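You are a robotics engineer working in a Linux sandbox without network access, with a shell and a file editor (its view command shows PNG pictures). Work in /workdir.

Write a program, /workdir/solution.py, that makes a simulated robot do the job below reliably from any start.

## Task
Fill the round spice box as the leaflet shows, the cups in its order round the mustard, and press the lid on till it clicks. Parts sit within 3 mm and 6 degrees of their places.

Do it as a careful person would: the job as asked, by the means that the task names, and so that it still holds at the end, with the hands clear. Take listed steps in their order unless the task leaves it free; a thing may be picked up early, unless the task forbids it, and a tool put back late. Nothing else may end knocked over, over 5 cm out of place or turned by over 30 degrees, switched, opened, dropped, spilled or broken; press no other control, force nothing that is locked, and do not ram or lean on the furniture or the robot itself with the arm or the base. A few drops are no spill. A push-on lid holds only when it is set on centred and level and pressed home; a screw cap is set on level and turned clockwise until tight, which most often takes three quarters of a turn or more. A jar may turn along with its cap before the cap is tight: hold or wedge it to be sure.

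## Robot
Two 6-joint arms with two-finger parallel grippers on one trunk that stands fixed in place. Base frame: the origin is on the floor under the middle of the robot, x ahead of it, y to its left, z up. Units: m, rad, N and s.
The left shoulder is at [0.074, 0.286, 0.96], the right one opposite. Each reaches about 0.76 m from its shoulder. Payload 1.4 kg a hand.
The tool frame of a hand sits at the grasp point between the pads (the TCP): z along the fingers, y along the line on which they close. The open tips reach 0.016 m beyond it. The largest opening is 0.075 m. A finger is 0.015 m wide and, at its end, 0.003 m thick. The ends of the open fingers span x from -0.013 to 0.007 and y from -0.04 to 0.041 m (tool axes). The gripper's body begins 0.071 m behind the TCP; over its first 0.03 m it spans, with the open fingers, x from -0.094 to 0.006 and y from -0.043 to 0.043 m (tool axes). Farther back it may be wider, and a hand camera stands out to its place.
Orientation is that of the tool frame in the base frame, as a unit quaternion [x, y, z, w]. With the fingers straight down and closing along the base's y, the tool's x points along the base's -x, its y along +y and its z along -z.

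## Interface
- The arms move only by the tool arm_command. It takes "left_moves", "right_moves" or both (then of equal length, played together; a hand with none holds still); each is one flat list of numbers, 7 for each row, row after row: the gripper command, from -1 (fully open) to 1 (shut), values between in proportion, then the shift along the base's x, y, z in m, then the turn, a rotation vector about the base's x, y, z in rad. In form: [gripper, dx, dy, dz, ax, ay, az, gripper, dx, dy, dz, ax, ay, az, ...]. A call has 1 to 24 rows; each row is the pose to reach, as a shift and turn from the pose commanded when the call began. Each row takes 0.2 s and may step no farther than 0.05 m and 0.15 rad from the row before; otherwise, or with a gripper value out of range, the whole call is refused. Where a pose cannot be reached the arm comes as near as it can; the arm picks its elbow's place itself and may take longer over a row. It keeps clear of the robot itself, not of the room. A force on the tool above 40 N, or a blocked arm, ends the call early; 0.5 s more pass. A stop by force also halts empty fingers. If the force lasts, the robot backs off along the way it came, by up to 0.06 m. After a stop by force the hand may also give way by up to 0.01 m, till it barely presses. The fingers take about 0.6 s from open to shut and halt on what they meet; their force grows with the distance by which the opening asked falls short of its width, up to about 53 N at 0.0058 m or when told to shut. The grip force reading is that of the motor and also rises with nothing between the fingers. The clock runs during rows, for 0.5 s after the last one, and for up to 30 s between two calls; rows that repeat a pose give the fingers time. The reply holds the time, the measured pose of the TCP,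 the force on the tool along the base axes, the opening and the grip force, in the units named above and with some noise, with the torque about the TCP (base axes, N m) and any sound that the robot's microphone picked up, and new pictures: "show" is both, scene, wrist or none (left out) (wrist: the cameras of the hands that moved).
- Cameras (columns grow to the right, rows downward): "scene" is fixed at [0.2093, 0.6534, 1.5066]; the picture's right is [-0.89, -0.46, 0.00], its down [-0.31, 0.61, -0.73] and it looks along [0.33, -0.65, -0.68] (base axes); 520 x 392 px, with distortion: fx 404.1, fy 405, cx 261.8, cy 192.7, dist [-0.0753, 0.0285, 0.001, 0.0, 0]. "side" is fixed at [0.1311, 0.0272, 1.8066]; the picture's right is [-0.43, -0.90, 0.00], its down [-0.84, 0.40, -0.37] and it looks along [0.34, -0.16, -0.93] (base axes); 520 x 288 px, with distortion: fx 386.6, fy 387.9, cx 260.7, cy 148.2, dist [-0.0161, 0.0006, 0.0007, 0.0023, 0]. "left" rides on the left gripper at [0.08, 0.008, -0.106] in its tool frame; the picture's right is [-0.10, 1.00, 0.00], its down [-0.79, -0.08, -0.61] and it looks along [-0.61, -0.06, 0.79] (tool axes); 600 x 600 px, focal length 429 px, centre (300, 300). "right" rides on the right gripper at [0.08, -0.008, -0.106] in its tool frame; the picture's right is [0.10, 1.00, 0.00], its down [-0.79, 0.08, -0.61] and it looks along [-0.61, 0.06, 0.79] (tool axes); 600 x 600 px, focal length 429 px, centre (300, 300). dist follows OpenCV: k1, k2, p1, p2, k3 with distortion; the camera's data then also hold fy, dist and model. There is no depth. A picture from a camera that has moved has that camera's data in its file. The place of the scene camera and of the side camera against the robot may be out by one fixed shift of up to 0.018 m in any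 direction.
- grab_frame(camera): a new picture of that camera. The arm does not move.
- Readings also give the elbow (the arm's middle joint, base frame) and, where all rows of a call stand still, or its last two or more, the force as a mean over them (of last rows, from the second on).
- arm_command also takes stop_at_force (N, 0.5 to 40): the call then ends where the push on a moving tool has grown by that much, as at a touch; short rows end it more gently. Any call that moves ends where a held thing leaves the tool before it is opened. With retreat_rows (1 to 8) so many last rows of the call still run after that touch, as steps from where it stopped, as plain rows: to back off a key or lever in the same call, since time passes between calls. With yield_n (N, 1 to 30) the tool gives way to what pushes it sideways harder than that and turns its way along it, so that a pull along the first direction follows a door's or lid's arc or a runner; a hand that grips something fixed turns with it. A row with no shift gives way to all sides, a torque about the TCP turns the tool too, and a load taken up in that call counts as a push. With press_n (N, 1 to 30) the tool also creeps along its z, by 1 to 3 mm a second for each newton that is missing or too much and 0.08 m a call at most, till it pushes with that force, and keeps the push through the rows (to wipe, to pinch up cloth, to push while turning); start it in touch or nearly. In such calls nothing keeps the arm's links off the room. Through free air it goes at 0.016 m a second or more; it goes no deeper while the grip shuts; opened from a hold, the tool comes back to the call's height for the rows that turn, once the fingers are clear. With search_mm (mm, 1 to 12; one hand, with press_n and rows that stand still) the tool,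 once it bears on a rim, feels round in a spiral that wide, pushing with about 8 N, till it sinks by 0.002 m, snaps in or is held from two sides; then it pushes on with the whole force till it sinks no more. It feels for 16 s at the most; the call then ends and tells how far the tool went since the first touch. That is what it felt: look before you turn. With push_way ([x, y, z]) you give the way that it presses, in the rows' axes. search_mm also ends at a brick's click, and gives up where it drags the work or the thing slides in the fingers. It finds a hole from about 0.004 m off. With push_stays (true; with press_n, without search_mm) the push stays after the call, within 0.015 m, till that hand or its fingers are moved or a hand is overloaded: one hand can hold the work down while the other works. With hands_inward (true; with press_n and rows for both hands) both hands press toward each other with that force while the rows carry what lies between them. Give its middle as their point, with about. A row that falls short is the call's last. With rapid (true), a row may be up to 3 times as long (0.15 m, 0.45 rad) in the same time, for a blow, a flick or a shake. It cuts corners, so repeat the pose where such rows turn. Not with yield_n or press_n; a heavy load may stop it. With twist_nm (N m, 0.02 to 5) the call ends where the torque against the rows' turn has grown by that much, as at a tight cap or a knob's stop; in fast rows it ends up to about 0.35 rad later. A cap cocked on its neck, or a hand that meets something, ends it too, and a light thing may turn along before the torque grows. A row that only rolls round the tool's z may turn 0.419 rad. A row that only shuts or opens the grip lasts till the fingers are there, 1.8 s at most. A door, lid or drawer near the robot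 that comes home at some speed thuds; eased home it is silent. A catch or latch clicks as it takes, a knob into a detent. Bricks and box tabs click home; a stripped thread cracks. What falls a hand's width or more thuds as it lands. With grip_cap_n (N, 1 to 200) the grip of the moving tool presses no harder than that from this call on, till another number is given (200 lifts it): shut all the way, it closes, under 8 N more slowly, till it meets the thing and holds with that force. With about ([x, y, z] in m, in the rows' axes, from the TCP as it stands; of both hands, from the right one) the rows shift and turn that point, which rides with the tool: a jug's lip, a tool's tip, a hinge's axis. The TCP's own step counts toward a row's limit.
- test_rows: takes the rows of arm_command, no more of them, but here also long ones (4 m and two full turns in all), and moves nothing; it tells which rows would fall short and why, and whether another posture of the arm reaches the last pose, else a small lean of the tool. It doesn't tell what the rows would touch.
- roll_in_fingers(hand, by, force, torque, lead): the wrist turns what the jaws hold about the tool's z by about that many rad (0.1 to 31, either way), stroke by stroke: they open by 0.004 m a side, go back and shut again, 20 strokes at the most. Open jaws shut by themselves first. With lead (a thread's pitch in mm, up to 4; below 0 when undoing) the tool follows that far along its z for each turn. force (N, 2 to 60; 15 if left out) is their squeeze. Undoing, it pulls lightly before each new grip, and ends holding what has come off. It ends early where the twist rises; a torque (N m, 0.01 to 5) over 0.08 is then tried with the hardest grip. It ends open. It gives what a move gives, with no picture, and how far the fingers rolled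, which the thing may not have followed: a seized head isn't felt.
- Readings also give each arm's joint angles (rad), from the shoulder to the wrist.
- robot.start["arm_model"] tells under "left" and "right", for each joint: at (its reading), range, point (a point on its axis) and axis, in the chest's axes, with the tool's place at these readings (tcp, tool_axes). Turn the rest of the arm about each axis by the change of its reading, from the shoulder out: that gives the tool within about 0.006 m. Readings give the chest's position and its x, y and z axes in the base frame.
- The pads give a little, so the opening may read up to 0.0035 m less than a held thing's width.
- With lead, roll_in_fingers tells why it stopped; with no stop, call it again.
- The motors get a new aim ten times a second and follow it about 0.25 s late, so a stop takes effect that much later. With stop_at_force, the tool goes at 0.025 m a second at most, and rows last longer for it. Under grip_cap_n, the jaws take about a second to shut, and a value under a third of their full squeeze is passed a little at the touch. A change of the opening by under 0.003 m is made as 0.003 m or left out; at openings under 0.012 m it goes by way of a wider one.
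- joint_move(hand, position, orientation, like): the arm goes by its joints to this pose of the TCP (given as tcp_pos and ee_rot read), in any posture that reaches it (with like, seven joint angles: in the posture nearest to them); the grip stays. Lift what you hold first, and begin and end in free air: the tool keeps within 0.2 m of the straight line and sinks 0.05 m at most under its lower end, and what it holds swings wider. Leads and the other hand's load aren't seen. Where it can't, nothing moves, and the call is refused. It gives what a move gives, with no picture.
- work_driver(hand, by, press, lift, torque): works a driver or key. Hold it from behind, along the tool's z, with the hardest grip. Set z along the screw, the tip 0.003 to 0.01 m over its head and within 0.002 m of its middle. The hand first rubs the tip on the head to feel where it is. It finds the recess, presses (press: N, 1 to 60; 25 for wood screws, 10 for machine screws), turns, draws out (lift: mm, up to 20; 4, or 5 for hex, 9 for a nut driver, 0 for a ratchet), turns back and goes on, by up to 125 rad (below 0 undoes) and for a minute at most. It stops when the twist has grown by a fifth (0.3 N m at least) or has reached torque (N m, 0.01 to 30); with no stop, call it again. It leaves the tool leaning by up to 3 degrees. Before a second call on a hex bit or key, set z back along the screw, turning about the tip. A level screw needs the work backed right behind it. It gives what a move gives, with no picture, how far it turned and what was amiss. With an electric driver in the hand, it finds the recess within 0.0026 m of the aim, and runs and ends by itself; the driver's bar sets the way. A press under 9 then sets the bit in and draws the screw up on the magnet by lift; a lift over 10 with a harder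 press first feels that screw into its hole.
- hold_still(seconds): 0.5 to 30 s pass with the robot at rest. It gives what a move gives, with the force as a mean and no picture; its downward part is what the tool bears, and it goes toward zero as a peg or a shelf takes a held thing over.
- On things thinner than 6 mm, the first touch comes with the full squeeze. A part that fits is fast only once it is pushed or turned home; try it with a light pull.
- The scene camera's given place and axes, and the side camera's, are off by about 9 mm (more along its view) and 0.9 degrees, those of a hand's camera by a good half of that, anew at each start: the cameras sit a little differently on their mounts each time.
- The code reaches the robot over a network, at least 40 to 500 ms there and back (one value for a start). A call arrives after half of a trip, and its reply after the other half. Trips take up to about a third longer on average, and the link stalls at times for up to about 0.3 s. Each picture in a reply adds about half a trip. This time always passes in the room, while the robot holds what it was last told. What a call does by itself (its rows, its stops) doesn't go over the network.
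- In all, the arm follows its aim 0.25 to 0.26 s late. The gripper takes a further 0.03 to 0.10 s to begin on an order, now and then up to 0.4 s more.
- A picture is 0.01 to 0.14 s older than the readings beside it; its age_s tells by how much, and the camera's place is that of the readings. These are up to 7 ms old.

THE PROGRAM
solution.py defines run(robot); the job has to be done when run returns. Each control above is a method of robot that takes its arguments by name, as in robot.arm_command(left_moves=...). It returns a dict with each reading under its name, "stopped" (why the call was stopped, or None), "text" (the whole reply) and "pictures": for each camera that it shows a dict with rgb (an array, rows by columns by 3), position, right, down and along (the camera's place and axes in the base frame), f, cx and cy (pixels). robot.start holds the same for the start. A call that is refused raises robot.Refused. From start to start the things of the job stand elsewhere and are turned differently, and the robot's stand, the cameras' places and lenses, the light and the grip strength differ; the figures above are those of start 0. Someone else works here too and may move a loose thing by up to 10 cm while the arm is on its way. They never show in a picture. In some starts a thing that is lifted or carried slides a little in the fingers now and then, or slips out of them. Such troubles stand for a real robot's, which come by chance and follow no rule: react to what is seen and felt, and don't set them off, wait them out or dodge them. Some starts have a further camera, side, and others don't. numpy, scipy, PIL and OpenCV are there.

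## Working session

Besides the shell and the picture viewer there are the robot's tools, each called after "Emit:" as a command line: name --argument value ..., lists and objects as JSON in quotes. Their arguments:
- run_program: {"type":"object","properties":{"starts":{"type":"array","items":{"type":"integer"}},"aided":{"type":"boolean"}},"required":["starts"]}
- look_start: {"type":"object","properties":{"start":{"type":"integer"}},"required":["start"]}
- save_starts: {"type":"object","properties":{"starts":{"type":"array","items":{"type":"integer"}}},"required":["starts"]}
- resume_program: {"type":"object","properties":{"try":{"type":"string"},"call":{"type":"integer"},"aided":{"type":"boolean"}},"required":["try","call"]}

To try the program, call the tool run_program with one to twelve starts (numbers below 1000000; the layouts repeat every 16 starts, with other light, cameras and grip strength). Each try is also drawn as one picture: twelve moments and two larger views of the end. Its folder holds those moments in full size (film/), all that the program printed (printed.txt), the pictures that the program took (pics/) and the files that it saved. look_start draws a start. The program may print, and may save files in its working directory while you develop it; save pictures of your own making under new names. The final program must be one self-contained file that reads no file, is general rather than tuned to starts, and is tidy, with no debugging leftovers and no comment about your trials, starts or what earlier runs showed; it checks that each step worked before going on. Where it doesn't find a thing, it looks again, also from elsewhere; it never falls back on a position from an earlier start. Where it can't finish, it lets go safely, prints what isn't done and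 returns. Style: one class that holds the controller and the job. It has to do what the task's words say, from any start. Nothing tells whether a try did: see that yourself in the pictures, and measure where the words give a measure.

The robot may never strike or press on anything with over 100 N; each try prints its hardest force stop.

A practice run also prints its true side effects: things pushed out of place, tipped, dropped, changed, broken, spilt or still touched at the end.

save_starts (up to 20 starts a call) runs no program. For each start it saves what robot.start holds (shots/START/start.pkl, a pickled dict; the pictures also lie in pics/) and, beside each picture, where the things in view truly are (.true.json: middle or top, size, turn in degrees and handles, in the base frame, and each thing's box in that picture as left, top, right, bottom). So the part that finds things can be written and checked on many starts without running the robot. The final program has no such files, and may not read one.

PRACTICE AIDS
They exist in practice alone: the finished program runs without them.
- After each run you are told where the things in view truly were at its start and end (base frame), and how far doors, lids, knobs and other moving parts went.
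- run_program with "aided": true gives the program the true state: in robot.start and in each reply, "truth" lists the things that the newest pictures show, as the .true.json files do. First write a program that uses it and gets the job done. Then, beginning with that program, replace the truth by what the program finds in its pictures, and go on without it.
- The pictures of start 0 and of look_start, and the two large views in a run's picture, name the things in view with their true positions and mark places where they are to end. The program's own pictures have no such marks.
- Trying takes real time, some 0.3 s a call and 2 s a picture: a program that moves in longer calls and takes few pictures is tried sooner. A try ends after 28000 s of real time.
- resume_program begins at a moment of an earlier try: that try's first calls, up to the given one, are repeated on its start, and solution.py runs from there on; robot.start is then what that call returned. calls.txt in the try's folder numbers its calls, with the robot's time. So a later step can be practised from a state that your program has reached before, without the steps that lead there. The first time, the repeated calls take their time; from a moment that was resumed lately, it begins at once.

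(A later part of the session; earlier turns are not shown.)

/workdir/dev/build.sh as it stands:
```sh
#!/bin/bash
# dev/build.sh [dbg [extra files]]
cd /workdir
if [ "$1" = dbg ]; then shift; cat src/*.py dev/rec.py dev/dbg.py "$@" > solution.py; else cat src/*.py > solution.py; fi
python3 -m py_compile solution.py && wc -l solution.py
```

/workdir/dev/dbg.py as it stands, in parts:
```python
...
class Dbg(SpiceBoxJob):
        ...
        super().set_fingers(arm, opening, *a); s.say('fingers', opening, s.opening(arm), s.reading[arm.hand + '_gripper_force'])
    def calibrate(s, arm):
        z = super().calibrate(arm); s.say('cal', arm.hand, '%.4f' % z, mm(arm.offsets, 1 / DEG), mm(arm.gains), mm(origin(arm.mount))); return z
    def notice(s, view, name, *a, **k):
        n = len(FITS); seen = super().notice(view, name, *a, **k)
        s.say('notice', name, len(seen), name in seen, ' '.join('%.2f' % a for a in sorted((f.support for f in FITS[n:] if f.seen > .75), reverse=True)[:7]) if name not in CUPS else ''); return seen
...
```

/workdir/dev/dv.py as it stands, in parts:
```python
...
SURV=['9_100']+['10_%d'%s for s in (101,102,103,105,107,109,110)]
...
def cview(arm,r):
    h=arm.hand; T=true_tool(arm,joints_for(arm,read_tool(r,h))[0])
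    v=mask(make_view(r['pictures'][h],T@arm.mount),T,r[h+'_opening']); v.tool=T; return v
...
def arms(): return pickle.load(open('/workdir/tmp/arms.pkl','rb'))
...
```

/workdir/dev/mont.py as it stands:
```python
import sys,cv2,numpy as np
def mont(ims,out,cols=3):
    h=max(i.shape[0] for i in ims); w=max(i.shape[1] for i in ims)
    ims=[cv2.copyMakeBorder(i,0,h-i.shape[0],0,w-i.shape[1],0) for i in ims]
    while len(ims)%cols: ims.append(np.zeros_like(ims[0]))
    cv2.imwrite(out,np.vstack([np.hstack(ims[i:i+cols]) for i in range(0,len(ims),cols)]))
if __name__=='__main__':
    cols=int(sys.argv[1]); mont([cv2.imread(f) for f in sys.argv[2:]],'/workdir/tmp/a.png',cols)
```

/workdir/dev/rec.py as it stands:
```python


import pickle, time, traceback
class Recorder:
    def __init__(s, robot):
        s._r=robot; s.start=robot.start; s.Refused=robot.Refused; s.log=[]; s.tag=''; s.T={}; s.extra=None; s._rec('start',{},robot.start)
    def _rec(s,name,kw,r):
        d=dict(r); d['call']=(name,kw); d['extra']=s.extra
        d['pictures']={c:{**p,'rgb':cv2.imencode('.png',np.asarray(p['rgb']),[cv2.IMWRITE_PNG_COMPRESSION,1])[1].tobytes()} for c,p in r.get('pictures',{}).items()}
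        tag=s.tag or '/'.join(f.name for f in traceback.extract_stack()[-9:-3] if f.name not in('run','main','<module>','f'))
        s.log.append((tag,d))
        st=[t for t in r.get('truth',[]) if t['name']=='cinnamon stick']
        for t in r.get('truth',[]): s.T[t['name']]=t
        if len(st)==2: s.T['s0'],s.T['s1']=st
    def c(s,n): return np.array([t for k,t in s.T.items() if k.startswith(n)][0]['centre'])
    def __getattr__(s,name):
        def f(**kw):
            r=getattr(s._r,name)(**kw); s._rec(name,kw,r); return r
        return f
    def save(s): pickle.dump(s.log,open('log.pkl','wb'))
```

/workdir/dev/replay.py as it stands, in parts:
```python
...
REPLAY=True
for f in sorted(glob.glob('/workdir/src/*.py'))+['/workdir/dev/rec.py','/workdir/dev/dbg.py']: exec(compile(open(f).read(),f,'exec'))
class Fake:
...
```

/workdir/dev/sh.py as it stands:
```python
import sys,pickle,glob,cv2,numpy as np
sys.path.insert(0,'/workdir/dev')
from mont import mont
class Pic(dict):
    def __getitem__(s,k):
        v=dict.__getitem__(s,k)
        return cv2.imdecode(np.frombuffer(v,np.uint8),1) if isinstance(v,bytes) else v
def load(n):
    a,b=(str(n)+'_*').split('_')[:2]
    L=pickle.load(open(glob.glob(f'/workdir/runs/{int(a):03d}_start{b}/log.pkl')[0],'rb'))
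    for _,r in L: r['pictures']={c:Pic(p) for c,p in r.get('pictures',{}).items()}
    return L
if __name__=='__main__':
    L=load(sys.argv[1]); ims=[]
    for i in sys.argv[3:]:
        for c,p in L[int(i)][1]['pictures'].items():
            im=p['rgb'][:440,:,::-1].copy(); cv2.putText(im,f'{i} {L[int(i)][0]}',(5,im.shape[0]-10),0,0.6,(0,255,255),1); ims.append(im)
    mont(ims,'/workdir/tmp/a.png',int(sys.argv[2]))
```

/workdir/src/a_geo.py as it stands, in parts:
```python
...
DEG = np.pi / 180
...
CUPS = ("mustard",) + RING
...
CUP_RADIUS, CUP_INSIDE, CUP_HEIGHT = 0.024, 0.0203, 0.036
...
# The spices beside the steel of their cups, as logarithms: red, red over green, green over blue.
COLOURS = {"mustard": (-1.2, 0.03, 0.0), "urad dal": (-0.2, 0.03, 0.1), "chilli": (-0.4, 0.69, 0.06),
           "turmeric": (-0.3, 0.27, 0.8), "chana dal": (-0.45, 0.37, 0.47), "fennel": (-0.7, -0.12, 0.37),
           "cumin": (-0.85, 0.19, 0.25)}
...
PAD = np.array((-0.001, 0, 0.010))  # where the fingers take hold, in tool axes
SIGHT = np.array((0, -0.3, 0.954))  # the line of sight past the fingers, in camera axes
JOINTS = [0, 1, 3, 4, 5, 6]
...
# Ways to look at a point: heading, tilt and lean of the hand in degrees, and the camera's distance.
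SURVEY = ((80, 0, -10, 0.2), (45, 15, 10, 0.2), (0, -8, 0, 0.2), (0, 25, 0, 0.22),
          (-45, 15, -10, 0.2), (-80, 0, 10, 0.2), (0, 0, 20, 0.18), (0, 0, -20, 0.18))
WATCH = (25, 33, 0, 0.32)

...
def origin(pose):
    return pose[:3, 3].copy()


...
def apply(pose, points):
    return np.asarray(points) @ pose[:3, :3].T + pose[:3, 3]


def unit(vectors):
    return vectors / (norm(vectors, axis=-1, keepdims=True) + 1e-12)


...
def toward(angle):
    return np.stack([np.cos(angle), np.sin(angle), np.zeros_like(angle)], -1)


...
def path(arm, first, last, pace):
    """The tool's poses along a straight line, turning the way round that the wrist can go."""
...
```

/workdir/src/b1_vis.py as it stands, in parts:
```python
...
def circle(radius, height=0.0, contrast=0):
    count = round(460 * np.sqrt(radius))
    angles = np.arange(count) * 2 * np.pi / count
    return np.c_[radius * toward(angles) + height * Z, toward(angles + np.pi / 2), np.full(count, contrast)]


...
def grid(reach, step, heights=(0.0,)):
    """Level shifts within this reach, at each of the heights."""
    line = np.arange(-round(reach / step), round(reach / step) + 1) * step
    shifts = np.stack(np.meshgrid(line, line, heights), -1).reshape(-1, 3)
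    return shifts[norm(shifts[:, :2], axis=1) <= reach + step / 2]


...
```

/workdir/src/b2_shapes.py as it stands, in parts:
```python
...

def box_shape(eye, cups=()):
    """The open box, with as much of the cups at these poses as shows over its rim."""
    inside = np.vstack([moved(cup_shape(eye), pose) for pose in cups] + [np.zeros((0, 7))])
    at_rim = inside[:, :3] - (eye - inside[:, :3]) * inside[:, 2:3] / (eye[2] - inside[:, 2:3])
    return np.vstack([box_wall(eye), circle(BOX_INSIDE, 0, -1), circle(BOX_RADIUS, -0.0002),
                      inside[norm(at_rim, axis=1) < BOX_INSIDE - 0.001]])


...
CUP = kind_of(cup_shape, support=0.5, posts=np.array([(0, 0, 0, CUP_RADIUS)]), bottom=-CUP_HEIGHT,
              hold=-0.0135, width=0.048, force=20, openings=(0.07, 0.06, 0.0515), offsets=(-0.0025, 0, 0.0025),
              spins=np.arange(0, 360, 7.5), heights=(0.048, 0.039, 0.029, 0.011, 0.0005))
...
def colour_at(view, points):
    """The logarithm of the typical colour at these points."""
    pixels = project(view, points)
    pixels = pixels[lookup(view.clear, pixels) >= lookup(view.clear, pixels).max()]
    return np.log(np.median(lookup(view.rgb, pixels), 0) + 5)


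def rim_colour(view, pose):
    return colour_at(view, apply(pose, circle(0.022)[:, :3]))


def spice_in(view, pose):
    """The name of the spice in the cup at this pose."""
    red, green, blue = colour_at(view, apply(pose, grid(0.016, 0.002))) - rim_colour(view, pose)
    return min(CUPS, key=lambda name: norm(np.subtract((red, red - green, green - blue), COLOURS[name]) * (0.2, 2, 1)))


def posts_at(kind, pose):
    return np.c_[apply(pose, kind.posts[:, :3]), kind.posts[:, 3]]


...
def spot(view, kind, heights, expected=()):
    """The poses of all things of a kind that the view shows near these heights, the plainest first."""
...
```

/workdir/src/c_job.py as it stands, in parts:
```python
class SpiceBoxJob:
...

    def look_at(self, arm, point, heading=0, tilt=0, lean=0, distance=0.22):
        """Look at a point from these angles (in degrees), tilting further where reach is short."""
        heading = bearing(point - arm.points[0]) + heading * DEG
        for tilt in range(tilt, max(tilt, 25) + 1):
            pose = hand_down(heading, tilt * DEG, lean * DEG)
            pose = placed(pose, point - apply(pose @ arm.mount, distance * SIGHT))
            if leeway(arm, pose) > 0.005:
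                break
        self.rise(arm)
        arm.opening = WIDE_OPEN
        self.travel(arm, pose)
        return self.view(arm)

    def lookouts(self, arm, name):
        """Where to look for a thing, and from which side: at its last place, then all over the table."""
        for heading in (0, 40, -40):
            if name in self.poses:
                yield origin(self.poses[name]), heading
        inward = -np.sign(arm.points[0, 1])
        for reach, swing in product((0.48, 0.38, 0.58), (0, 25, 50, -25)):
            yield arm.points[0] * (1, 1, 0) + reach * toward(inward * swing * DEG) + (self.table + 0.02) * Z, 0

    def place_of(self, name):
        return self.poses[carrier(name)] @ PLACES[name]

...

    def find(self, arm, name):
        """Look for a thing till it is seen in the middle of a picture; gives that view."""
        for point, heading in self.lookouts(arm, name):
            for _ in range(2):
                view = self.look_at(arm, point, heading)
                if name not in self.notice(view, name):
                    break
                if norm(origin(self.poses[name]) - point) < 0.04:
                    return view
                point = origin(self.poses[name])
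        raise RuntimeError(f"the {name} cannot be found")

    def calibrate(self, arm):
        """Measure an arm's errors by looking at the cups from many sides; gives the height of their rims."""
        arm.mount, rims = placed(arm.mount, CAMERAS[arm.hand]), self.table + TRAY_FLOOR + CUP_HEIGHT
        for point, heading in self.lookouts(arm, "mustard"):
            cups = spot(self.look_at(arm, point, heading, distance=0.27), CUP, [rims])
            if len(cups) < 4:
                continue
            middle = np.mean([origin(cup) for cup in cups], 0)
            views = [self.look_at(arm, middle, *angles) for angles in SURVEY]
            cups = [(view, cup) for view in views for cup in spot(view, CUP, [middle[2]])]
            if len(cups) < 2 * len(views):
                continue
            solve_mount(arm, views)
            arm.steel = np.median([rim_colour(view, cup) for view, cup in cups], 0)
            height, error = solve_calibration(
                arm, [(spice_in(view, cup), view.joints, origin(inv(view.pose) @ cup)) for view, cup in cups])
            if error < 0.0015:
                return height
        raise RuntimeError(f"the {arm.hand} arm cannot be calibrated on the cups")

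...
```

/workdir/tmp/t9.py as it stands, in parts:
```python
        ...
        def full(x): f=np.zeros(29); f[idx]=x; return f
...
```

Emit:
run_program --starts '[2]' --aided true

```text
start 2: the program ran to its end; ended at 113 s after 63 calls; force stops 0; side effects: none; picture: runs/012_start2/film.png
truly, at the start (base frame, m): round spice box middle [0.55, 0.004, 0.764], turned -74.0 degrees; mustard cup middle [0.495, -0.28, 0.762], turned -90.0 degrees; turmeric cup middle [0.41, -0.18, 0.762], turned -90.0 degrees; chilli powder cup middle [0.495, -0.18, 0.762], turned -90.0 degrees; urad dal cup middle [0.58, -0.18, 0.762], turned -90.0 degrees; cumin cup middle [0.41, -0.38, 0.762], turned -90.0 degrees; fennel cup middle [0.495, -0.38, 0.762], turned -90.0 degrees; chana dal cup middle [0.41, -0.28, 0.762], turned -90.0 degrees; inner plate middle [0.436, 0.258, 0.755], turned -93.0 degrees; cinnamon stick middle [0.565, -0.255, 0.751], turned -90.0 degrees; cinnamon stick middle [0.565, -0.345, 0.751], turned -90.0 degrees; little spice spoon middle [0.625, -0.355, 0.754], turned -90.0 degrees; spice box lid middle [0.595, 0.383, 0.773], turned -93.0 degrees; blue tray middle [0.519, 0.322, 0.747], turned -93.0 degrees; dishcloth middle [0.556, -0.597, 0.759], its own corners [[0.514, -0.574, 0.741], [0.511, -0.653, 0.747], [0.653, -0.644, 0.742], [0.7, -0.522, 0.741]], 27% lying open; navy tray middle [0.52, -0.28, 0.747], turned -90.0 degrees
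truly, at the end (base frame, m): round spice box middle [0.55, 0.004, 0.764], turned -74.0 degrees; mustard cup middle [0.495, -0.28, 0.762], turned -90.0 degrees; turmeric cup middle [0.41, -0.18, 0.762], turned -90.0 degrees; chilli powder cup middle [0.495, -0.18, 0.762], turned -90.0 degrees; urad dal cup middle [0.58, -0.18, 0.762], turned -90.0 degrees; cumin cup middle [0.41, -0.38, 0.762], turned -90.0 degrees; fennel cup middle [0.495, -0.38, 0.762], turned -90.0 degrees; chana dal cup middle [0.41, -0.28, 0.762], turned -90.0 degrees; inner plate middle [0.436, 0.258, 0.755], turned -93.0 degrees; cinnamon stick middle [0.565, -0.255, 0.751], turned -90.0 degrees; cinnamon stick middle [0.565, -0.345, 0.751], turned -90.0 degrees; little spice spoon middle [0.625, -0.355, 0.754], turned -90.0 degrees; spice box lid middle [0.595, 0.383, 0.773], turned -93.0 degrees; navy tray middle [0.52, -0.28, 0.747], turned -90.0 degrees; blue tray middle [0.519, 0.322, 0.747], turned -93.0 degrees; dishcloth middle [0.556, -0.597, 0.759], its own corners [[0.514, -0.574, 0.741], [0.511, -0.653, 0.747], [0.653, -0.644, 0.742], [0.7, -0.522, 0.741]], 27% lying open
Stopped: the cumin cannot be found. Not done: mustard, urad dal, chilli, turmeric, chana dal, fennel, cumin, plate, spoon, first stick, second stick, lid
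```

```bash
cd /workdir && head -8 runs/012_start2/dbg.txt; python3 dev/sh.py 12 3 21 23 29
```

```text
19 cal right 0.7844 [0.0 -0.8 0.4 -0.3 0.1 -2.5] [-2.1 12.3 3.2 -0.3 -7.5 -1.1] [76.0 -12.6 -103.2]
21 notice mustard 3 True 
23 notice mustard 3 True 
25 notice turmeric 2 False 
27 notice turmeric 2 False 
29 notice turmeric 0 False 
31 notice turmeric 0 False 
33 notice turmeric 3 False 
```

View /workdir/tmp/a.png

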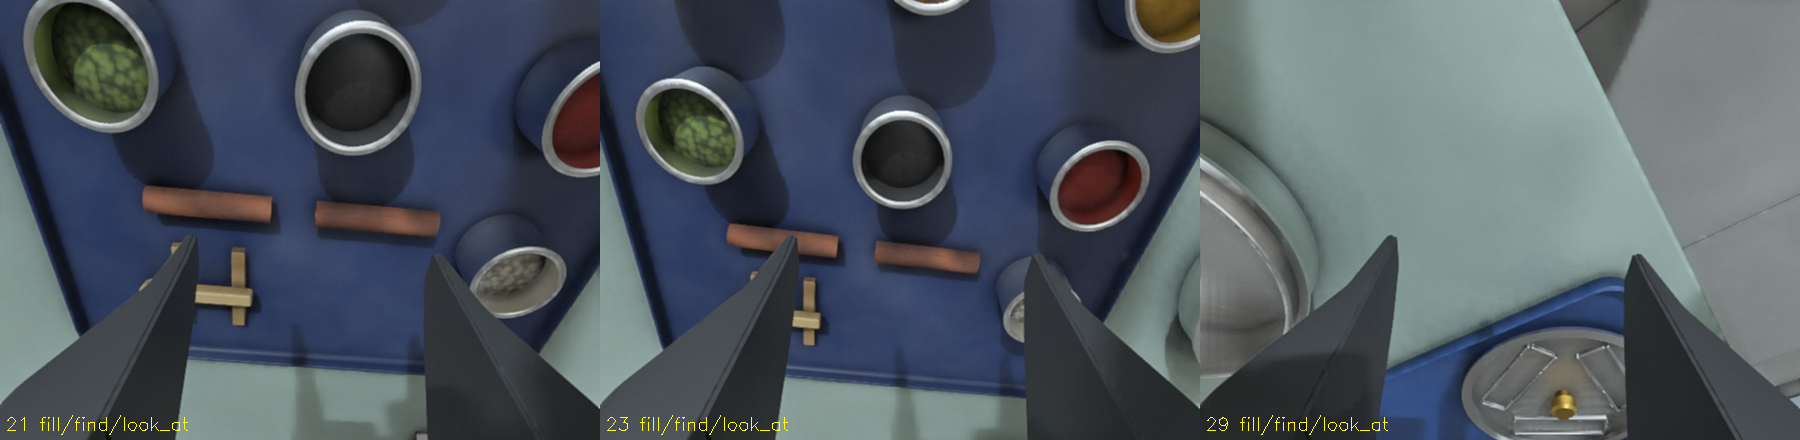

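```bash
cd /workdir && tail -n +9 runs/012_start2/dbg.txt | tr '\n' ';'; cat > tmp/t.py <<'E'
import sys,time; sys.path.insert(0,'/workdir/dev')
from dv import *
L=load(12); arm=arms()['5']
for i,(t,r) in enumerate(L):
    if 'right' not in r['pictures'] or i==0: continue
    v=cview(arm,{**L[i-1][1],**r}); out=[]
    for p in spot(v,CUP,[.78]):
        th=min(r['truth'],key=lambda a:norm(a['centre']-origin(p)))['name'][:5]; n=spice_in(v,p)
        c=colour_at(v, apply(p, grid(0.016, 0.002))) - rim_colour(v, p)
        out.append(th if n[:5]==th and th!='cumin' else (th,n,np.r_[c[0],-np.diff(c)]))
    print(i,out)
E
python3 tmp/t.py
```

```text
35 notice turmeric 1 True ;37 notice turmeric 4 True ;39 notice cumin 3 False ;41 notice cumin 2 False ;43 notice cumin 0 False ;45 notice cumin 0 False ;47 notice cumin 3 False ;49 notice cumin 1 False ;51 notice cumin 0 False ;53 notice cumin 1 False ;55 notice cumin 0 False ;57 notice cumin 0 False ;59 notice cumin 0 False ;61 notice cumin 0 False ;63 END real 90 s, sim 113 s {'mustard': 0, 'urad dal': 0, 'chilli': 0, 'turmeric': 0, 'chana dal': 0, 'fennel': 0, 'cumin': 0, 'plate': 0, 'spoon': 0, 'first stick': 0, 'second stick': 0, 'lid': 0};3 ['musta', 'fenne', 'chill', 'urad ']
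5 ['musta', 'chill']
7 ['musta', 'chill', 'urad ']
9 ['musta', 'chill']
11 ['musta', 'chill', 'urad ']
13 ['musta', 'fenne', 'urad ']
15 ['musta', 'chana', 'urad ']
17 ['musta', 'chill', 'urad ']
19 ['musta', 'chill']
21 ['musta', 'fenne', 'urad ']
23 ['musta', 'fenne', 'chill']
25 ['musta', 'urad ']
27 ['chill', 'urad ']
29 []
31 []
33 [('cumin', 'cumin', array([-0.83,  0.13,  0.1 ], dtype=float32)), 'musta', 'chana']
35 ['turme']
37 ['musta', 'turme', 'chill', 'chana']
39 ['musta', 'fenne', 'urad ']
41 ['chill', 'urad ']
43 []
45 []
47 [('cumin', 'cumin', array([-0.79,  0.11,  0.14], dtype=float32)), 'musta', 'chana']
49 ['turme']
51 []
53 [('cumin', 'urad dal', array([-0.71,  0.11,  0.13], dtype=float32))]
55 []
57 []
59 []
61 []
```

```bash
cd /workdir && cat > tmp/t.py <<'E'
import sys,time; sys.path.insert(0,'/workdir/dev')
from dv import *
A=arms(); D=[]
for key in SURV+['12','5','7']:
    L=load(key); arm=A.get(key,A['5'])
    for i,(t,r) in enumerate(L):
        if 'right' not in r['pictures'] or i==0 or 'truth' not in r or (key=='7' and not t.startswith(('done','box'))): continue
        v=cview(arm,{**L[i-1][1],**r})
        for p in spot(v,CUP,[.78]):
            th=min(r['truth'],key=lambda a:norm(a['centre']-origin(p)+.018*Z)+('cup' not in a['name']))['name'][:5]
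            eye=apply(inv(p),origin(v.pose)); row=[]
            for d in (0,.006,.012,.018):
                g=grid(.016,.002,(-d,)); at=g+(eye-g)*d/(eye[2]+d); g=g[norm(at,axis=1)<.017]
                c=colour_at(v,apply(p,g))-rim_colour(v,p) if len(g) else np.full(3,np.nan); row.append(np.r_[c[0],-np.diff(c)])
            D.append((key,th,np.array(row),np.arccos(unit(eye)[2])/DEG))
pickle.dump(D,open('tmp/col.pkl','wb'))
for k in range(4):
    print(k)
    for n in CUPS:
        a=np.array([d[2][k] for d in D if d[1]==n[:5]]); print('  %-10s'%n,len(a),np.nanmean(a,0),np.nanstd(a,0),np.nanmin(a,0),np.nanmax(a,0))
E
python3 tmp/t.py
```

```text
0
  mustard    119 [-1.26  0.03 -0.01] [0.12 0.02 0.01] [-1.53 -0.03 -0.04] [-0.88  0.06  0.02]
  urad dal   64 [-0.19  0.03  0.09] [0.08 0.01 0.02] [-0.36  0.01  0.06] [0.03 0.06 0.13]
  chilli     115 [-0.4   0.67  0.04] [0.13 0.08 0.03] [-0.75  0.54 -0.01] [-0.17  0.87  0.12]
  turmeric   46 [-0.34  0.27  0.82] [0.16 0.02 0.11] [-0.69  0.21  0.45] [0.04 0.3  1.04]
  chana dal  50 [-0.4   0.36  0.46] [0.15 0.02 0.03] [-0.84  0.29  0.38] [-0.07  0.41  0.53]
  fennel     65 [-0.67 -0.12  0.37] [0.11 0.01 0.05] [-0.88 -0.15  0.3 ] [-0.44 -0.1   0.6 ]
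  cumin      25 [-0.88  0.16  0.21] [0.15 0.05 0.08] [-1.15  0.1   0.1 ] [-0.54  0.24  0.38]
1
  mustard    119 [-1.29  0.03 -0.01] [0.1  0.01 0.01] [-1.52 -0.02 -0.04] [-0.99  0.05  0.04]
  urad dal   64 [-0.26  0.03  0.08] [0.08 0.01 0.02] [-0.46  0.    0.05] [-0.07  0.06  0.13]
  chilli     115 [-0.44  0.67  0.04] [0.12 0.07 0.03] [-0.8   0.54  0.01] [-0.23  0.83  0.11]
  turmeric   46 [-0.38  0.26  0.79] [0.14 0.02 0.09] [-0.71  0.2   0.43] [-0.04  0.3   0.99]
  chana dal  50 [-0.35  0.36  0.48] [0.14 0.02 0.03] [-0.81  0.31  0.39] [-0.07  0.39  0.55]
  fennel     65 [-0.67 -0.13  0.36] [0.09 0.01 0.04] [-0.99 -0.16  0.28] [-0.49 -0.09  0.55]
  cumin      25 [-0.87  0.16  0.18] [0.18 0.04 0.05] [-1.22  0.1   0.1 ] [-0.59  0.24  0.32]
2
  mustard    119 [-1.3   0.03 -0.01] [0.09 0.01 0.01] [-1.49  0.   -0.04] [-1.04  0.05  0.02]
  urad dal   64 [-0.23  0.03  0.08] [0.1  0.01 0.02] [-0.47  0.    0.04] [0.01 0.06 0.13]
  chilli     115 [-0.41  0.71  0.05] [0.11 0.04 0.03] [-0.76  0.6   0.01] [-0.23  0.81  0.12]
  turmeric   46 [-0.35  0.26  0.79] [0.13 0.02 0.07] [-0.62  0.2   0.5 ] [-0.06  0.29  0.87]
  chana dal  50 [-0.28  0.36  0.5 ] [0.15 0.01 0.04] [-0.8   0.33  0.41] [0.02 0.39 0.57]
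  fennel     65 [-0.57 -0.14  0.4 ] [0.08 0.01 0.02] [-0.91 -0.16  0.37] [-0.45 -0.09  0.43]
  cumin      25 [-0.73  0.14  0.16] [0.11 0.01 0.02] [-0.91  0.12  0.1 ] [-0.48  0.16  0.2 ]
3
  mustard    119 [-1.26  0.03 -0.  ] [0.08 0.01 0.01] [-1.49  0.   -0.02] [-1.03  0.06  0.03]
  urad dal   64 [-0.11  0.02  0.08] [0.1  0.01 0.02] [-0.35 -0.    0.04] [0.13 0.06 0.13]
  chilli     115 [-0.31  0.74  0.05] [0.13 0.03 0.02] [-0.67  0.67  0.02] [-0.12  0.8   0.11]
  turmeric   46 [-0.27  0.26  0.81] [0.16 0.02 0.04] [-0.57  0.22  0.71] [0.06 0.29 0.89]
  chana dal  50 [-0.24  0.36  0.49] [0.16 0.01 0.04] [-0.77  0.33  0.4 ] [0.12 0.39 0.58]
  fennel     65 [-0.5  -0.14  0.41] [0.08 0.01 0.02] [-0.67 -0.16  0.37] [-0.36 -0.12  0.46]
  cumin      25 [-0.58  0.15  0.19] [0.1  0.01 0.01] [-0.74  0.13  0.15] [-0.4   0.17  0.21]
```

```bash
cd /workdir && cat > dev/ed.py <<'E'
import glob
def sub(a,b,n=1):
    hits=[f for f in glob.glob('/workdir/src/*.py')+['/workdir/dev/dbg.py'] if a in open(f).read()]
    assert len(hits)==1 or (hits and n==0),(a,hits)
    for f in hits:
        s=open(f).read(); assert n==0 or s.count(a)==n,(a,s.count(a)); open(f,'w').write(s.replace(a,b))
def between(a,b,new):
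    hits=[f for f in glob.glob('/workdir/src/*.py') if a in open(f).read()]
    assert len(hits)==1,(a,hits)
    s=open(hits[0]).read(); i=s.index(a); j=s.index(b,i+1) if b else len(s); open(hits[0],'w').write(s[:i]+new+s[j:])
E
python3 - <<'E'
import sys; sys.path.insert(0,'/workdir/dev')
from ed import *
between('COLOURS = {','BRASS,','''COLOURS = {"mustard": (-1.26, 0.03, 0.0), "urad dal": (-0.11, 0.02, 0.08), "chilli": (-0.31, 0.74, 0.05),
           "turmeric": (-0.27, 0.26, 0.81), "chana dal": (-0.24, 0.36, 0.49), "fennel": (-0.5, -0.14, 0.41),
           "cumin": (-0.58, 0.15, 0.19)}
''')
between('def spice_in','def posts_at','''def spice_in(view, pose):
    """The name of the spice in the cup at this pose."""
    spice = grid(0.016, 0.002, (-CUP_HEIGHT / 2,))
    spice = spice[np.argsort(norm(at_rim(spice, apply(inv(pose), origin(view.pose))), axis=1))[:50]]
    red, green, blue = colour_at(view, apply(pose, spice)) - rim_colour(view, pose)
    return min(CUPS, key=lambda name: norm(np.subtract((red, red - green, green - blue), COLOURS[name]) * (0.2, 2, 1)))


''')
sub('''def box_shape(''','''def at_rim(points, eye):
    """Where the lines of sight to these points cross the plane of the rim."""
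    return points - (eye - points) * points[:, 2:] / (eye[2] - points[:, 2:])


def box_shape(''')
sub('''    at_rim = inside[:, :3] - (eye - inside[:, :3]) * inside[:, 2:3] / (eye[2] - inside[:, 2:3])
''','')
sub("inside[norm(at_rim, axis=1)","inside[norm(at_rim(inside[:, :3], eye), axis=1)")
between('SURVEY = ','WATCH =','''SURVEY = ((80, 0, -10, 0.24), (45, 15, 10, 0.22), (0, -8, 0, 0.3), (0, 25, 0, 0.26), (-45, 15, -10, 0.22),
          (-80, 0, 10, 0.24), (0, 0, 20, 0.2), (0, 10, 0, 0.17), (0, 0, -20, 0.2))
''')
between('    def lookouts','    def place_of','''    def lookouts(self, arm, name):
        """Where and how to look for a thing: at its last place from three sides, then all over the table."""
        for angles in ((0, 0, 0, 0.22), (40, 0, 0, 0.3), (-40, 0, 0, 0.3)):
            if name in self.poses:
                yield origin(self.poses[name]), angles
        inward = -np.sign(arm.points[0, 1])
        for reach, swing in product((0.48, 0.58, 0.38), (0, 25, 50, -25)):
            point = arm.points[0] * (1, 1, 0) + reach * toward(inward * swing * DEG) + (self.table + 0.02) * Z
            yield point, (0, 0, 0, 0.32)

''')
between('    def find(','    def calibrate','''    def find(self, arm, name):
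        """Look for a thing till it is seen from near by; gives that view."""
        for point, angles in self.lookouts(arm, name):
            view = self.look_at(arm, point, *angles)
            if name not in self.notice(view, name):
                continue
            if angles == NEAR and norm(origin(self.poses[name]) - point) < 0.03:
                return view
            view = self.look_at(arm, origin(self.poses[name]), angles[0], *NEAR[1:])
            if name in self.notice(view, name):
                return view
        raise RuntimeError(f"the {name} cannot be found")

''')
sub("((0, 0, 0, 0.22), (40","(NEAR, (40")
sub("WATCH = (25","NEAR, WATCH = (0, 0, 0, 0.22), (25")
sub("point, heading=0, tilt=0, lean=0, distance=0.22)","point, heading, tilt, lean, distance)")
sub('''for point, heading in self.lookouts(arm, "mustard"):
            cups = spot(self.look_at(arm, point, heading, distance=0.27), CUP, [rims])''','''for point, angles in self.lookouts(arm, "mustard"):
            cups = spot(self.look_at(arm, point, *angles), CUP, [rims])''')
E
dev/build.sh dbg
```

```text
1128 solution.py
```

Emit:
run_program --starts '[2]' --aided true

```text
start 2: the program ran to its end; ended at 140 s after 77 calls; force stops 0; side effects: none; picture: runs/013_start2/film.png
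truly, at the start (base frame, m): round spice box middle [0.55, 0.004, 0.764], turned -74.0 degrees; mustard cup middle [0.495, -0.28, 0.762], turned -90.0 degrees; turmeric cup middle [0.41, -0.18, 0.762], turned -90.0 degrees; chilli powder cup middle [0.495, -0.18, 0.762], turned -90.0 degrees; urad dal cup middle [0.58, -0.18, 0.762], turned -90.0 degrees; cumin cup middle [0.41, -0.38, 0.762], turned -90.0 degrees; fennel cup middle [0.495, -0.38, 0.762], turned -90.0 degrees; chana dal cup middle [0.41, -0.28, 0.762], turned -90.0 degrees; inner plate middle [0.436, 0.258, 0.755], turned -93.0 degrees; cinnamon stick middle [0.565, -0.255, 0.751], turned -90.0 degrees; cinnamon stick middle [0.565, -0.345, 0.751], turned -90.0 degrees; little spice spoon middle [0.625, -0.355, 0.754], turned -90.0 degrees; spice box lid middle [0.595, 0.383, 0.773], turned -93.0 degrees; blue tray middle [0.519, 0.322, 0.747], turned -93.0 degrees; dishcloth middle [0.556, -0.597, 0.759], its own corners [[0.514, -0.574, 0.741], [0.511, -0.653, 0.747], [0.653, -0.644, 0.742], [0.7, -0.522, 0.741]], 27% lying open; navy tray middle [0.52, -0.28, 0.747], turned -90.0 degrees
truly, at the end (base frame, m): round spice box middle [0.55, 0.004, 0.764], turned -74.0 degrees; mustard cup middle [0.495, -0.28, 0.762], turned -90.0 degrees; turmeric cup middle [0.41, -0.18, 0.762], turned -90.0 degrees; chilli powder cup middle [0.495, -0.18, 0.762], turned -90.0 degrees; urad dal cup middle [0.58, -0.18, 0.762], turned -90.0 degrees; cumin cup middle [0.41, -0.38, 0.762], turned -90.0 degrees; fennel cup middle [0.495, -0.38, 0.762], turned -90.0 degrees; chana dal cup middle [0.41, -0.28, 0.762], turned -90.0 degrees; inner plate middle [0.436, 0.258, 0.755], turned -93.0 degrees;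 cinnamon stick middle [0.565, -0.255, 0.751], turned -90.0 degrees; cinnamon stick middle [0.565, -0.345, 0.751], turned -90.0 degrees; little spice spoon middle [0.625, -0.355, 0.754], turned -90.0 degrees; spice box lid middle [0.595, 0.383, 0.773], turned -93.0 degrees; blue tray middle [0.519, 0.322, 0.747], turned -93.0 degrees; navy tray middle [0.52, -0.28, 0.747], turned -90.0 degrees; dishcloth middle [0.556, -0.597, 0.759], its own corners [[0.514, -0.574, 0.741], [0.511, -0.653, 0.747], [0.653, -0.644, 0.742], [0.7, -0.522, 0.741]], 27% lying open
Stopped: the box cannot be found. Not done: mustard, urad dal, chilli, turmeric, chana dal, fennel, cumin, plate, spoon, first stick, second stick, lid
```

```bash
cd /workdir && cat runs/013_start2/dbg.txt | cut -c1-200
```

```text
21 cal right 0.7827 [0.0 -0.4 0.1 -0.8 0.2 -2.0] [-5.5 5.3 4.7 4.0 7.0 -0.6] [75.8 -11.9 -103.5]
23 notice mustard 4 True 
25 notice mustard 3 True 
27 notice turmeric 4 False 
29 notice turmeric 2 False 
31 notice turmeric 0 False 
33 notice turmeric 1 False 
35 notice turmeric 1 False 
37 notice turmeric 1 False 
39 notice turmeric 0 False 
41 notice turmeric 0 False 
43 notice turmeric 4 True 
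45 notice turmeric 4 True 
47 notice box 0 False 0.25 0.22 0.22 0.21 0.21 0.19
49 notice box 1 True 0.75 0.39 0.32 0.27 0.25 0.23
51 notice box 0 False 0.21 0.20 0.16
53 notice box 0 False 0.36 0.34 0.33 0.31 0.31 0.30
55 notice box 0 False 0.28 0.27 0.27 0.25 0.25 0.22
57 notice box 0 False 0.18 0.17 0.16 0.15
59 notice box 1 True 0.80 0.78 0.35 0.29 0.23 0.22 0.20
61 notice box 0 False 0.22 0.21 0.19
63 notice box 0 False 0.33 0.30 0.29 0.29 0.27 0.25
65 notice box 0 False 0.27 0.25 0.23 0.21 0.20 0.20
67 notice box 0 False 0.25 0.25 0.23 0.23 0.23 0.21
69 notice box 1 True 0.78 0.78 0.41 0.27 0.23 0.21 0.21
71 notice box 0 False 0.21 0.21 0.18
73 notice box 0 False 0.36 0.29 0.29 0.27 0.24 0.20
75 notice box 0 False 0.24 0.23 0.22
77 END real 121 s, sim 140 s {'mustard': 0, 'urad dal': 0, 'chilli': 0, 'turmeric': 0, 'chana dal': 0, 'fennel': 0, 'cumin': 0, 'plate': 0, 'spoon': 0, 'first stick': 0, 'second stick': 0, 'lid': 0}
```

```bash
cd /workdir && python3 dev/sh.py 13 3 23 49 51
```

```text
(no output)
```

View /workdir/tmp/a.png

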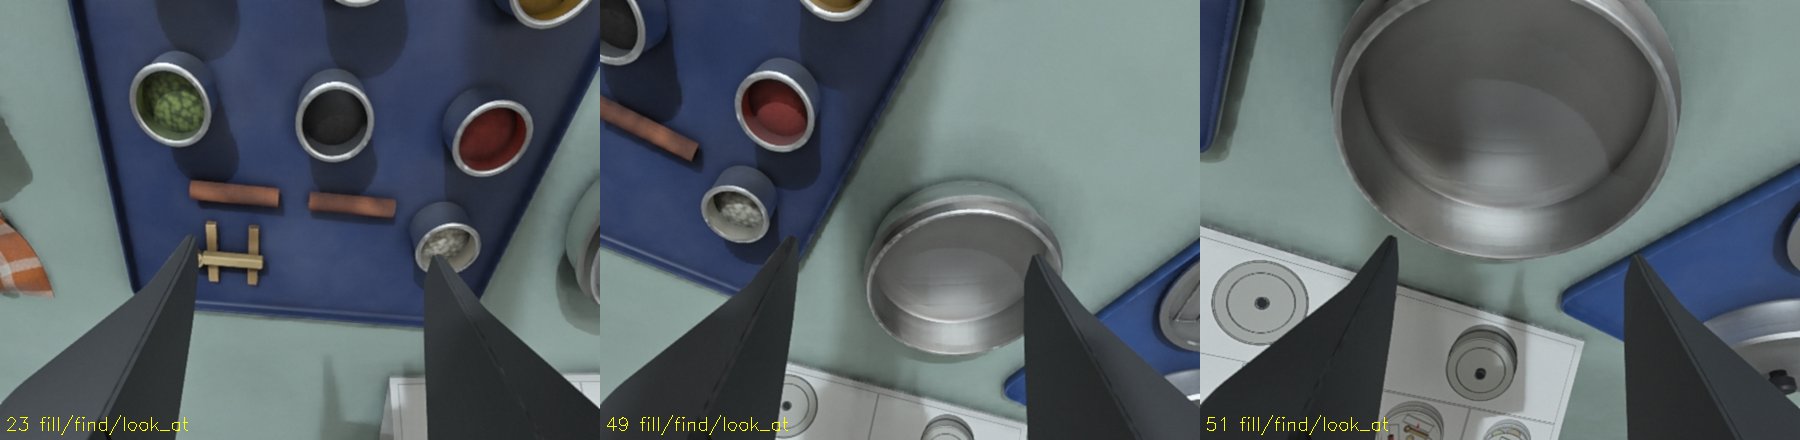

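```bash
cd /workdir && python3 - <<'E'
import sys; sys.path.insert(0,'/workdir/dev')
from ed import *
sub("(0.48, 0.58, 0.38)","(0.42, 0.52, 0.33)")
sub("NEAR, WATCH = (0, 0, 0, 0.22)","NEAR, WATCH = (0, 0, 0, 0.25)")
sub("(0, -0.3, 0.954)","(0, -0.25, 0.968)")
sub("yield point, (0, 0, 0, 0.32)","yield point, (0, 0, 0, 0.34)")
E
dev/build.sh dbg
```

```text
1128 solution.py
```

Emit:
run_program --starts '[2]' --aided true

```text
start 2: the program ran to its end; ended at 802 s after 649 calls; force stops 0; side effects: none; picture: runs/014_start2/film.png
truly, at the start (base frame, m): round spice box middle [0.55, 0.004, 0.764], turned -74.0 degrees; mustard cup middle [0.495, -0.28, 0.762], turned -90.0 degrees; turmeric cup middle [0.41, -0.18, 0.762], turned -90.0 degrees; chilli powder cup middle [0.495, -0.18, 0.762], turned -90.0 degrees; urad dal cup middle [0.58, -0.18, 0.762], turned -90.0 degrees; cumin cup middle [0.41, -0.38, 0.762], turned -90.0 degrees; fennel cup middle [0.495, -0.38, 0.762], turned -90.0 degrees; chana dal cup middle [0.41, -0.28, 0.762], turned -90.0 degrees; inner plate middle [0.436, 0.258, 0.755], turned -93.0 degrees; cinnamon stick middle [0.565, -0.255, 0.751], turned -90.0 degrees; cinnamon stick middle [0.565, -0.345, 0.751], turned -90.0 degrees; little spice spoon middle [0.625, -0.355, 0.754], turned -90.0 degrees; spice box lid middle [0.595, 0.383, 0.773], turned -93.0 degrees; blue tray middle [0.519, 0.322, 0.747], turned -93.0 degrees; dishcloth middle [0.556, -0.597, 0.759], its own corners [[0.514, -0.574, 0.741], [0.511, -0.653, 0.747], [0.653, -0.644, 0.742], [0.7, -0.522, 0.741]], 27% lying open; navy tray middle [0.52, -0.28, 0.747], turned -90.0 degrees
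truly, at the end (base frame, m): round spice box middle [0.412, 0.003, 0.764], turned -71.0 degrees; mustard cup middle [0.444, -0.003, 0.762], turned -52.0 degrees; turmeric cup middle [0.41, -0.18, 0.762], turned -90.0 degrees; chilli powder cup middle [0.495, -0.18, 0.762], turned -90.0 degrees; urad dal cup middle [0.637, -0.163, 0.762], turned -91.0 degrees; cumin cup middle [0.41, -0.38, 0.762], turned -90.0 degrees; fennel cup middle [0.495, -0.38, 0.762], turned -90.0 degrees; chana dal cup middle [0.41, -0.28, 0.762], turned -90.0 degrees; inner plate middle [0.436, 0.258, 0.755], turned -93.0 degrees; cinnamon stick middle [0.565, -0.255, 0.751], turned -90.0 degrees; cinnamon stick middle [0.565, -0.345, 0.751], turned -90.0 degrees; little spice spoon middle [0.625, -0.355, 0.754], turned -90.0 degrees; spice box lid middle [0.595, 0.383, 0.773], turned -93.0 degrees; blue tray middle [0.519, 0.322, 0.747], turned -93.0 degrees; navy tray middle [0.52, -0.28, 0.747], turned -90.0 degrees; dishcloth middle [0.556, -0.597, 0.759], its own corners [[0.514, -0.574, 0.741], [0.511, -0.653, 0.747], [0.653, -0.644, 0.742], [0.7, -0.522, 0.741]], 27% lying open
Stopped: the mustard will not go into its place. Not done: mustard, urad dal, chilli, turmeric, chana dal, fennel, cumin, plate, spoon, first stick, second stick, lid
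```

```bash
cd /workdir && head -42 runs/014_start2/dbg.txt | cut -c1-220; tail -1 runs/014_start2/dbg.txt | cut -c1-50
```

```text
21 cal right 0.7803 [-0.0 -0.6 0.8 -1.4 0.1 -1.9] [-7.0 6.6 5.4 4.0 3.4 1.2] [76.0 -11.9 -103.4]
23 notice mustard 6 True 
25 notice mustard 3 True 
27 notice urad dal 6 False 
29 notice urad dal 3 False 
31 notice urad dal 0 False 
33 notice urad dal 2 False 
35 notice urad dal 4 True 
37 notice urad dal 1 True 
39 notice box 0 False 0.25 0.25 0.24 0.23 0.23 0.22
41 notice box 1 True 0.80 0.45 0.34 0.25 0.23 0.20
43 notice box 1 True 0.79 0.79 0.31 0.23 0.22 0.20
46 fingers 0.01 0.0103 0.1
54 notice box 1 True 0.61 0.59 0.34
54 PACK ('mustard', 'urad dal', 'chilli', 'turmeric', 'chana dal', 'fennel', 'cumin')
56 notice mustard 3 True 
56 PICK mustard try 1 [497.9 -282.3 781.0] t 100.3
59   at [0.1 0.1 38.2][0.1 0.4 -0.0]  musta 1.00/1.00 [-0.6 -0.3 -1.0][-0.0 -0.0 -0.0]  Fz 0
61   at [-0.5 -0.3 15.5][0.1 0.4 0.4]  musta 0.99/1.00 [-0.4 -0.3 0.1][-0.1 -0.0 -0.0]  Fz 1
63   at [-0.8 -0.0 15.4][0.2 0.5 0.1]  musta 0.99/1.00 [0.1 -0.1 0.2][-0.1 -0.0 -0.0]  Fz 1
65   at [-1.3 -0.1 16.3][0.2 0.4 0.2]  musta 0.99/1.00 [-0.1 0.9 0.3][-0.0 -0.0 -0.0]  Fz -1
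67   at [0.1 -0.5 20.8][-0.2 -0.1 -0.1]  musta 1.00/1.00 [0.3 0.7 0.1][-0.0 -0.0 -0.0]  Fz -1
69   at [-0.2 -0.4 2.3][-0.0 -0.1 0.1]  musta 0.99/1.00 [-0.7 0.2 -0.8][-0.0 -0.0 -0.0]  Fz 0
71   at [-1.0 -0.4 -1.9][-0.0 0.3 0.1]  musta 0.99/1.00 [0.0 0.3 0.0][-0.0 -0.0 -0.0]  Fz 0
72 fingers 0 0.047 16.0
76   at [-2.9 -1.1 51.7][-0.3 0.1 0.1]  musta 0.81/0.77 [0.1 -0.5 3.6][-0.0 -0.1 0.0] box 0.74/0.58 [2.6 -0.3 0.4][0.1 -0.3 -0.1] est-true [0.0 -1.0 0.7] yaw 0.0 tilt 2 Fz -2
78   at [0.2 0.9 50.3][-0.3 -0.0 0.5]  musta 0.78/0.77 [-0.0 -0.0 0.0][-0.0 -0.0 0.0] box 0.86/0.57 [0.3 -0.0 0.1][0.2 -0.2 -0.2] est-true [0.2 -1.0 0.3] yaw 0.0 tilt 1 Fz -0
80   at [0.9 -0.4 48.3][-0.2 0.1 0.2]  musta 0.80/0.77 [-0.0 -0.0 0.0][-0.0 -0.0 -0.0] box 0.82/0.58 [-1.1 0.7 -0.3][0.2 -0.2 -0.1] est-true [-0.1 -0.3 0.3] yaw 0.0 tilt 1 Fz -1
82   at [1.8 -0.2 38.7][0.5 0.5 -0.1]  musta 0.82/0.77 [0.0 0.0 -0.0][-0.0 -0.0 -0.0] box 0.70/0.58 [-1.2 -0.7 -0.0][-0.3 -0.4 -0.2] est-true [1.8 -1.1 -0.3] yaw 0.0 tilt 1 Fz -1
84   at [-0.2 -1.2 39.9][-0.3 -0.1 -0.1]  musta 0.80/0.77 [-0.0 -0.0 0.0][-0.0 -0.0 -0.0] box 0.87/0.58 [0.0 1.8 0.1][0.4 0.1 0.1] est-true [-0.1 -0.1 -0.1] yaw 0.0 tilt 1 Fz -0
86   at [3.1 2.4 40.3][0.5 -0.1 0.4]  musta 0.82/0.77 [0.0 0.0 -0.0][-0.0 -0.0 -0.0] box 0.73/0.59 [-1.2 -0.8 -0.4][-0.3 -0.3 -0.3] est-true [1.1 -0.5 0.3] yaw 0.0 tilt 1 Fz -1
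88   at [-2.0 0.7 37.7][-0.3 -0.2 -0.2]  musta 0.81/0.77 [0.0 0.0 -0.0][-0.0 -0.0 -0.0] box 0.87/0.58 [1.6 -0.1 -0.1][0.3 0.2 0.2] est-true [0.0 -0.2 0.7] yaw 0.0 tilt 1 Fz -0
90   at [-1.4 2.6 50.7][0.2 -0.3 -0.2]  musta 0.86/0.77 [-0.0 -0.0 0.0][-0.0 -0.0 -0.0] box 0.88/0.54 [1.0 -1.3 -0.1][0.1 0.1 0.1] est-true [-0.4 -1.3 0.7] yaw 0.0 tilt 0 Fz -1
92   at [-0.4 0.3 50.0][0.2 -0.1 0.4]  musta 0.82/0.77 [-0.0 -0.0 0.0][-0.0 -0.0 -0.0] box 0.88/0.56 [-0.9 1.4 0.5][-0.0 -0.0 -0.0] est-true [0.7 -0.5 1.0] yaw 0.0 tilt 0 Fz -0
94   at [-0.5 -0.8 35.5][-0.2 0.3 -0.0]  musta 0.81/0.77 [0.0 0.0 -0.0][-0.0 -0.0 -0.0] box 0.87/0.58 [0.2 -0.7 -0.8][-0.0 -0.0 -0.0] est-true [0.6 -0.7 0.5] yaw 0.0 tilt 1 Fz -1
96   at [0.2 -0.7 38.4][-0.2 -0.0 -0.3]  musta 0.81/0.77 [0.0 -0.0 0.0][-0.0 -0.0 -0.0] box 0.87/0.58 [0.6 -0.7 0.1][0.0 0.0 0.0] est-true [0.2 -0.6 0.4] yaw 0.0 tilt 0 Fz -0
98   at [-0.4 -0.6 27.6][-0.1 0.1 0.3]  musta 0.82/0.77 [-0.0 0.0 -0.0][-0.0 -0.0 -0.0] box 0.87/0.58 [-1.5 1.1 0.9][0.1 -0.1 -0.0] est-true [-0.3 -0.4 0.6] yaw 0.0 tilt 1 Fz -0
100   at [-3.0 0.1 10.3][-0.1 0.7 0.2]  musta 0.90/0.77 [0.0 -0.0 -0.0][-0.0 0.0 0.0] box 0.55/0.57 [1.6 -0.8 -3.0][0.0 -0.2 -0.2] est-true [-0.9 0.3 2.3] yaw 0.0 tilt 1 Fz -0
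102   at [2.3 2.2 10.7][0.2 -0.3 0.1]  musta 0.83/0.77 [-0.0 0.0 0.0][0.0 0.0 0.0] box 0.85/0.52 [-2.2 0.1 1.3][-0.1 0.1 0.0] est-true [0.3 -0.6 0.7] yaw 0.0 tilt 0 Fz -1
104   at [0.5 -0.5 8.8][-0.2 -0.1 -0.2]  musta 0.92/0.77 [0.0 0.0 -0.0][-0.0 0.0 0.0] box 0.85/0.53 [-0.1 0.1 0.3][-0.1 0.2 0.1] est-true [0.5 -0.4 0.8] yaw 0.0 tilt 0 Fz -1
106   at [1.2 1.1 1.8][0.4 -0.4 -0.1]  musta 0.84/0.77 [-0.0 -0.0 0.0][0.0 0.0 0.0] box 0.83/0.46 [1.3 -0.9 0.5][0.2 -0.0 0.0] est-true [0.2 0.3 0.8] yaw 0.0 tilt 0 Fz 0
108   at [0.4 0.2 0.5][-0.0 0.0 -0.0]  musta 0.83/0.77 [-0.0 -0.0 0.1][0.0 0.0 0.0] box 0.87/0.39 [-0.1 0.4 -0.1][-0.1 0.0 0.0] est-true [0.4 0.4 0.5] yaw 0.0 tilt 0 Fz 0
649 END real 733 s, sim 801 s {'mustard': 6, 'urad
```

```bash
cd /workdir && grep -v "  at " runs/014_start2/dbg.txt | sed -n 19,36p | cut -c1-200; cat > dev/show.py <<'E'
"""python3 dev/show.py RUN COLS ZOOM idx... : pictures with fitted outlines -> tmp/a.png"""
import sys; sys.path.insert(0,'/workdir/dev')
from sh import *
L=load(sys.argv[1]); k=float(sys.argv[3]); ims=[]
for i in sys.argv[4:]:
    r=L[int(i.rstrip('n'))][1]
    for c,p in r['pictures'].items():
        im=cv2.resize((255*(p['rgb'][:440,:,::-1]/255)**.8).astype(np.uint8),None,fx=k,fy=k,interpolation=cv2.INTER_CUBIC)
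        for m in ([] if i.endswith('n') else r.get('marks',[])):
            for u in m: cv2.circle(im,tuple(int(a) for a in ((u+0.5)*k-0.5)*16),12,(0,0,255),-1,cv2.LINE_AA,4)
        cv2.putText(im,i,(5,im.shape[0]-10),0,0.6,(0,255,255),1); ims.append(im)
mont(ims,'/workdir/tmp/a.png',int(sys.argv[2]))
E
python3 dev/show.py 14 2 1.5 54 86 88 113
```

```text
109 fingers 0.0515 0.052 0.0
112 notice box 1 True 0.63 0.62 0.32
112 notice mustard 1 True 
112   packed mustard True [-0.1 0.3 0.0][0.0 0.0 0.3] est-true [0.2 -0.0 0.0] yaw 0.0 tilt 0
114 notice urad dal 1 True 
114 PICK urad dal try 1 [584.9 -182.5 782.4] t 167.6
134 fingers 0 0.046 15.4
154 LOST  urad  0.37/0.77 [-5.2 3.2 -1.9][0.0 -0.0 -0.0]
154 STEER FAILED
158 fingers 0.0515 0.052 0.1
162 notice box 1 True 0.68 0.67 0.31
162 notice mustard 1 True 
162   packed mustard False [-9.2 7.0 -1.5][0.7 0.1 0.0] est-true [0.3 0.2 -1.6] yaw 0.0 tilt 0
164 notice mustard 1 True 
164 PICK mustard try 2 [426.5 4.9 781.9] t 229.9
178 fingers 0 0.0467 15.8
240 STEER FAILED
244 fingers 0.0515 0.0517 0.0
```

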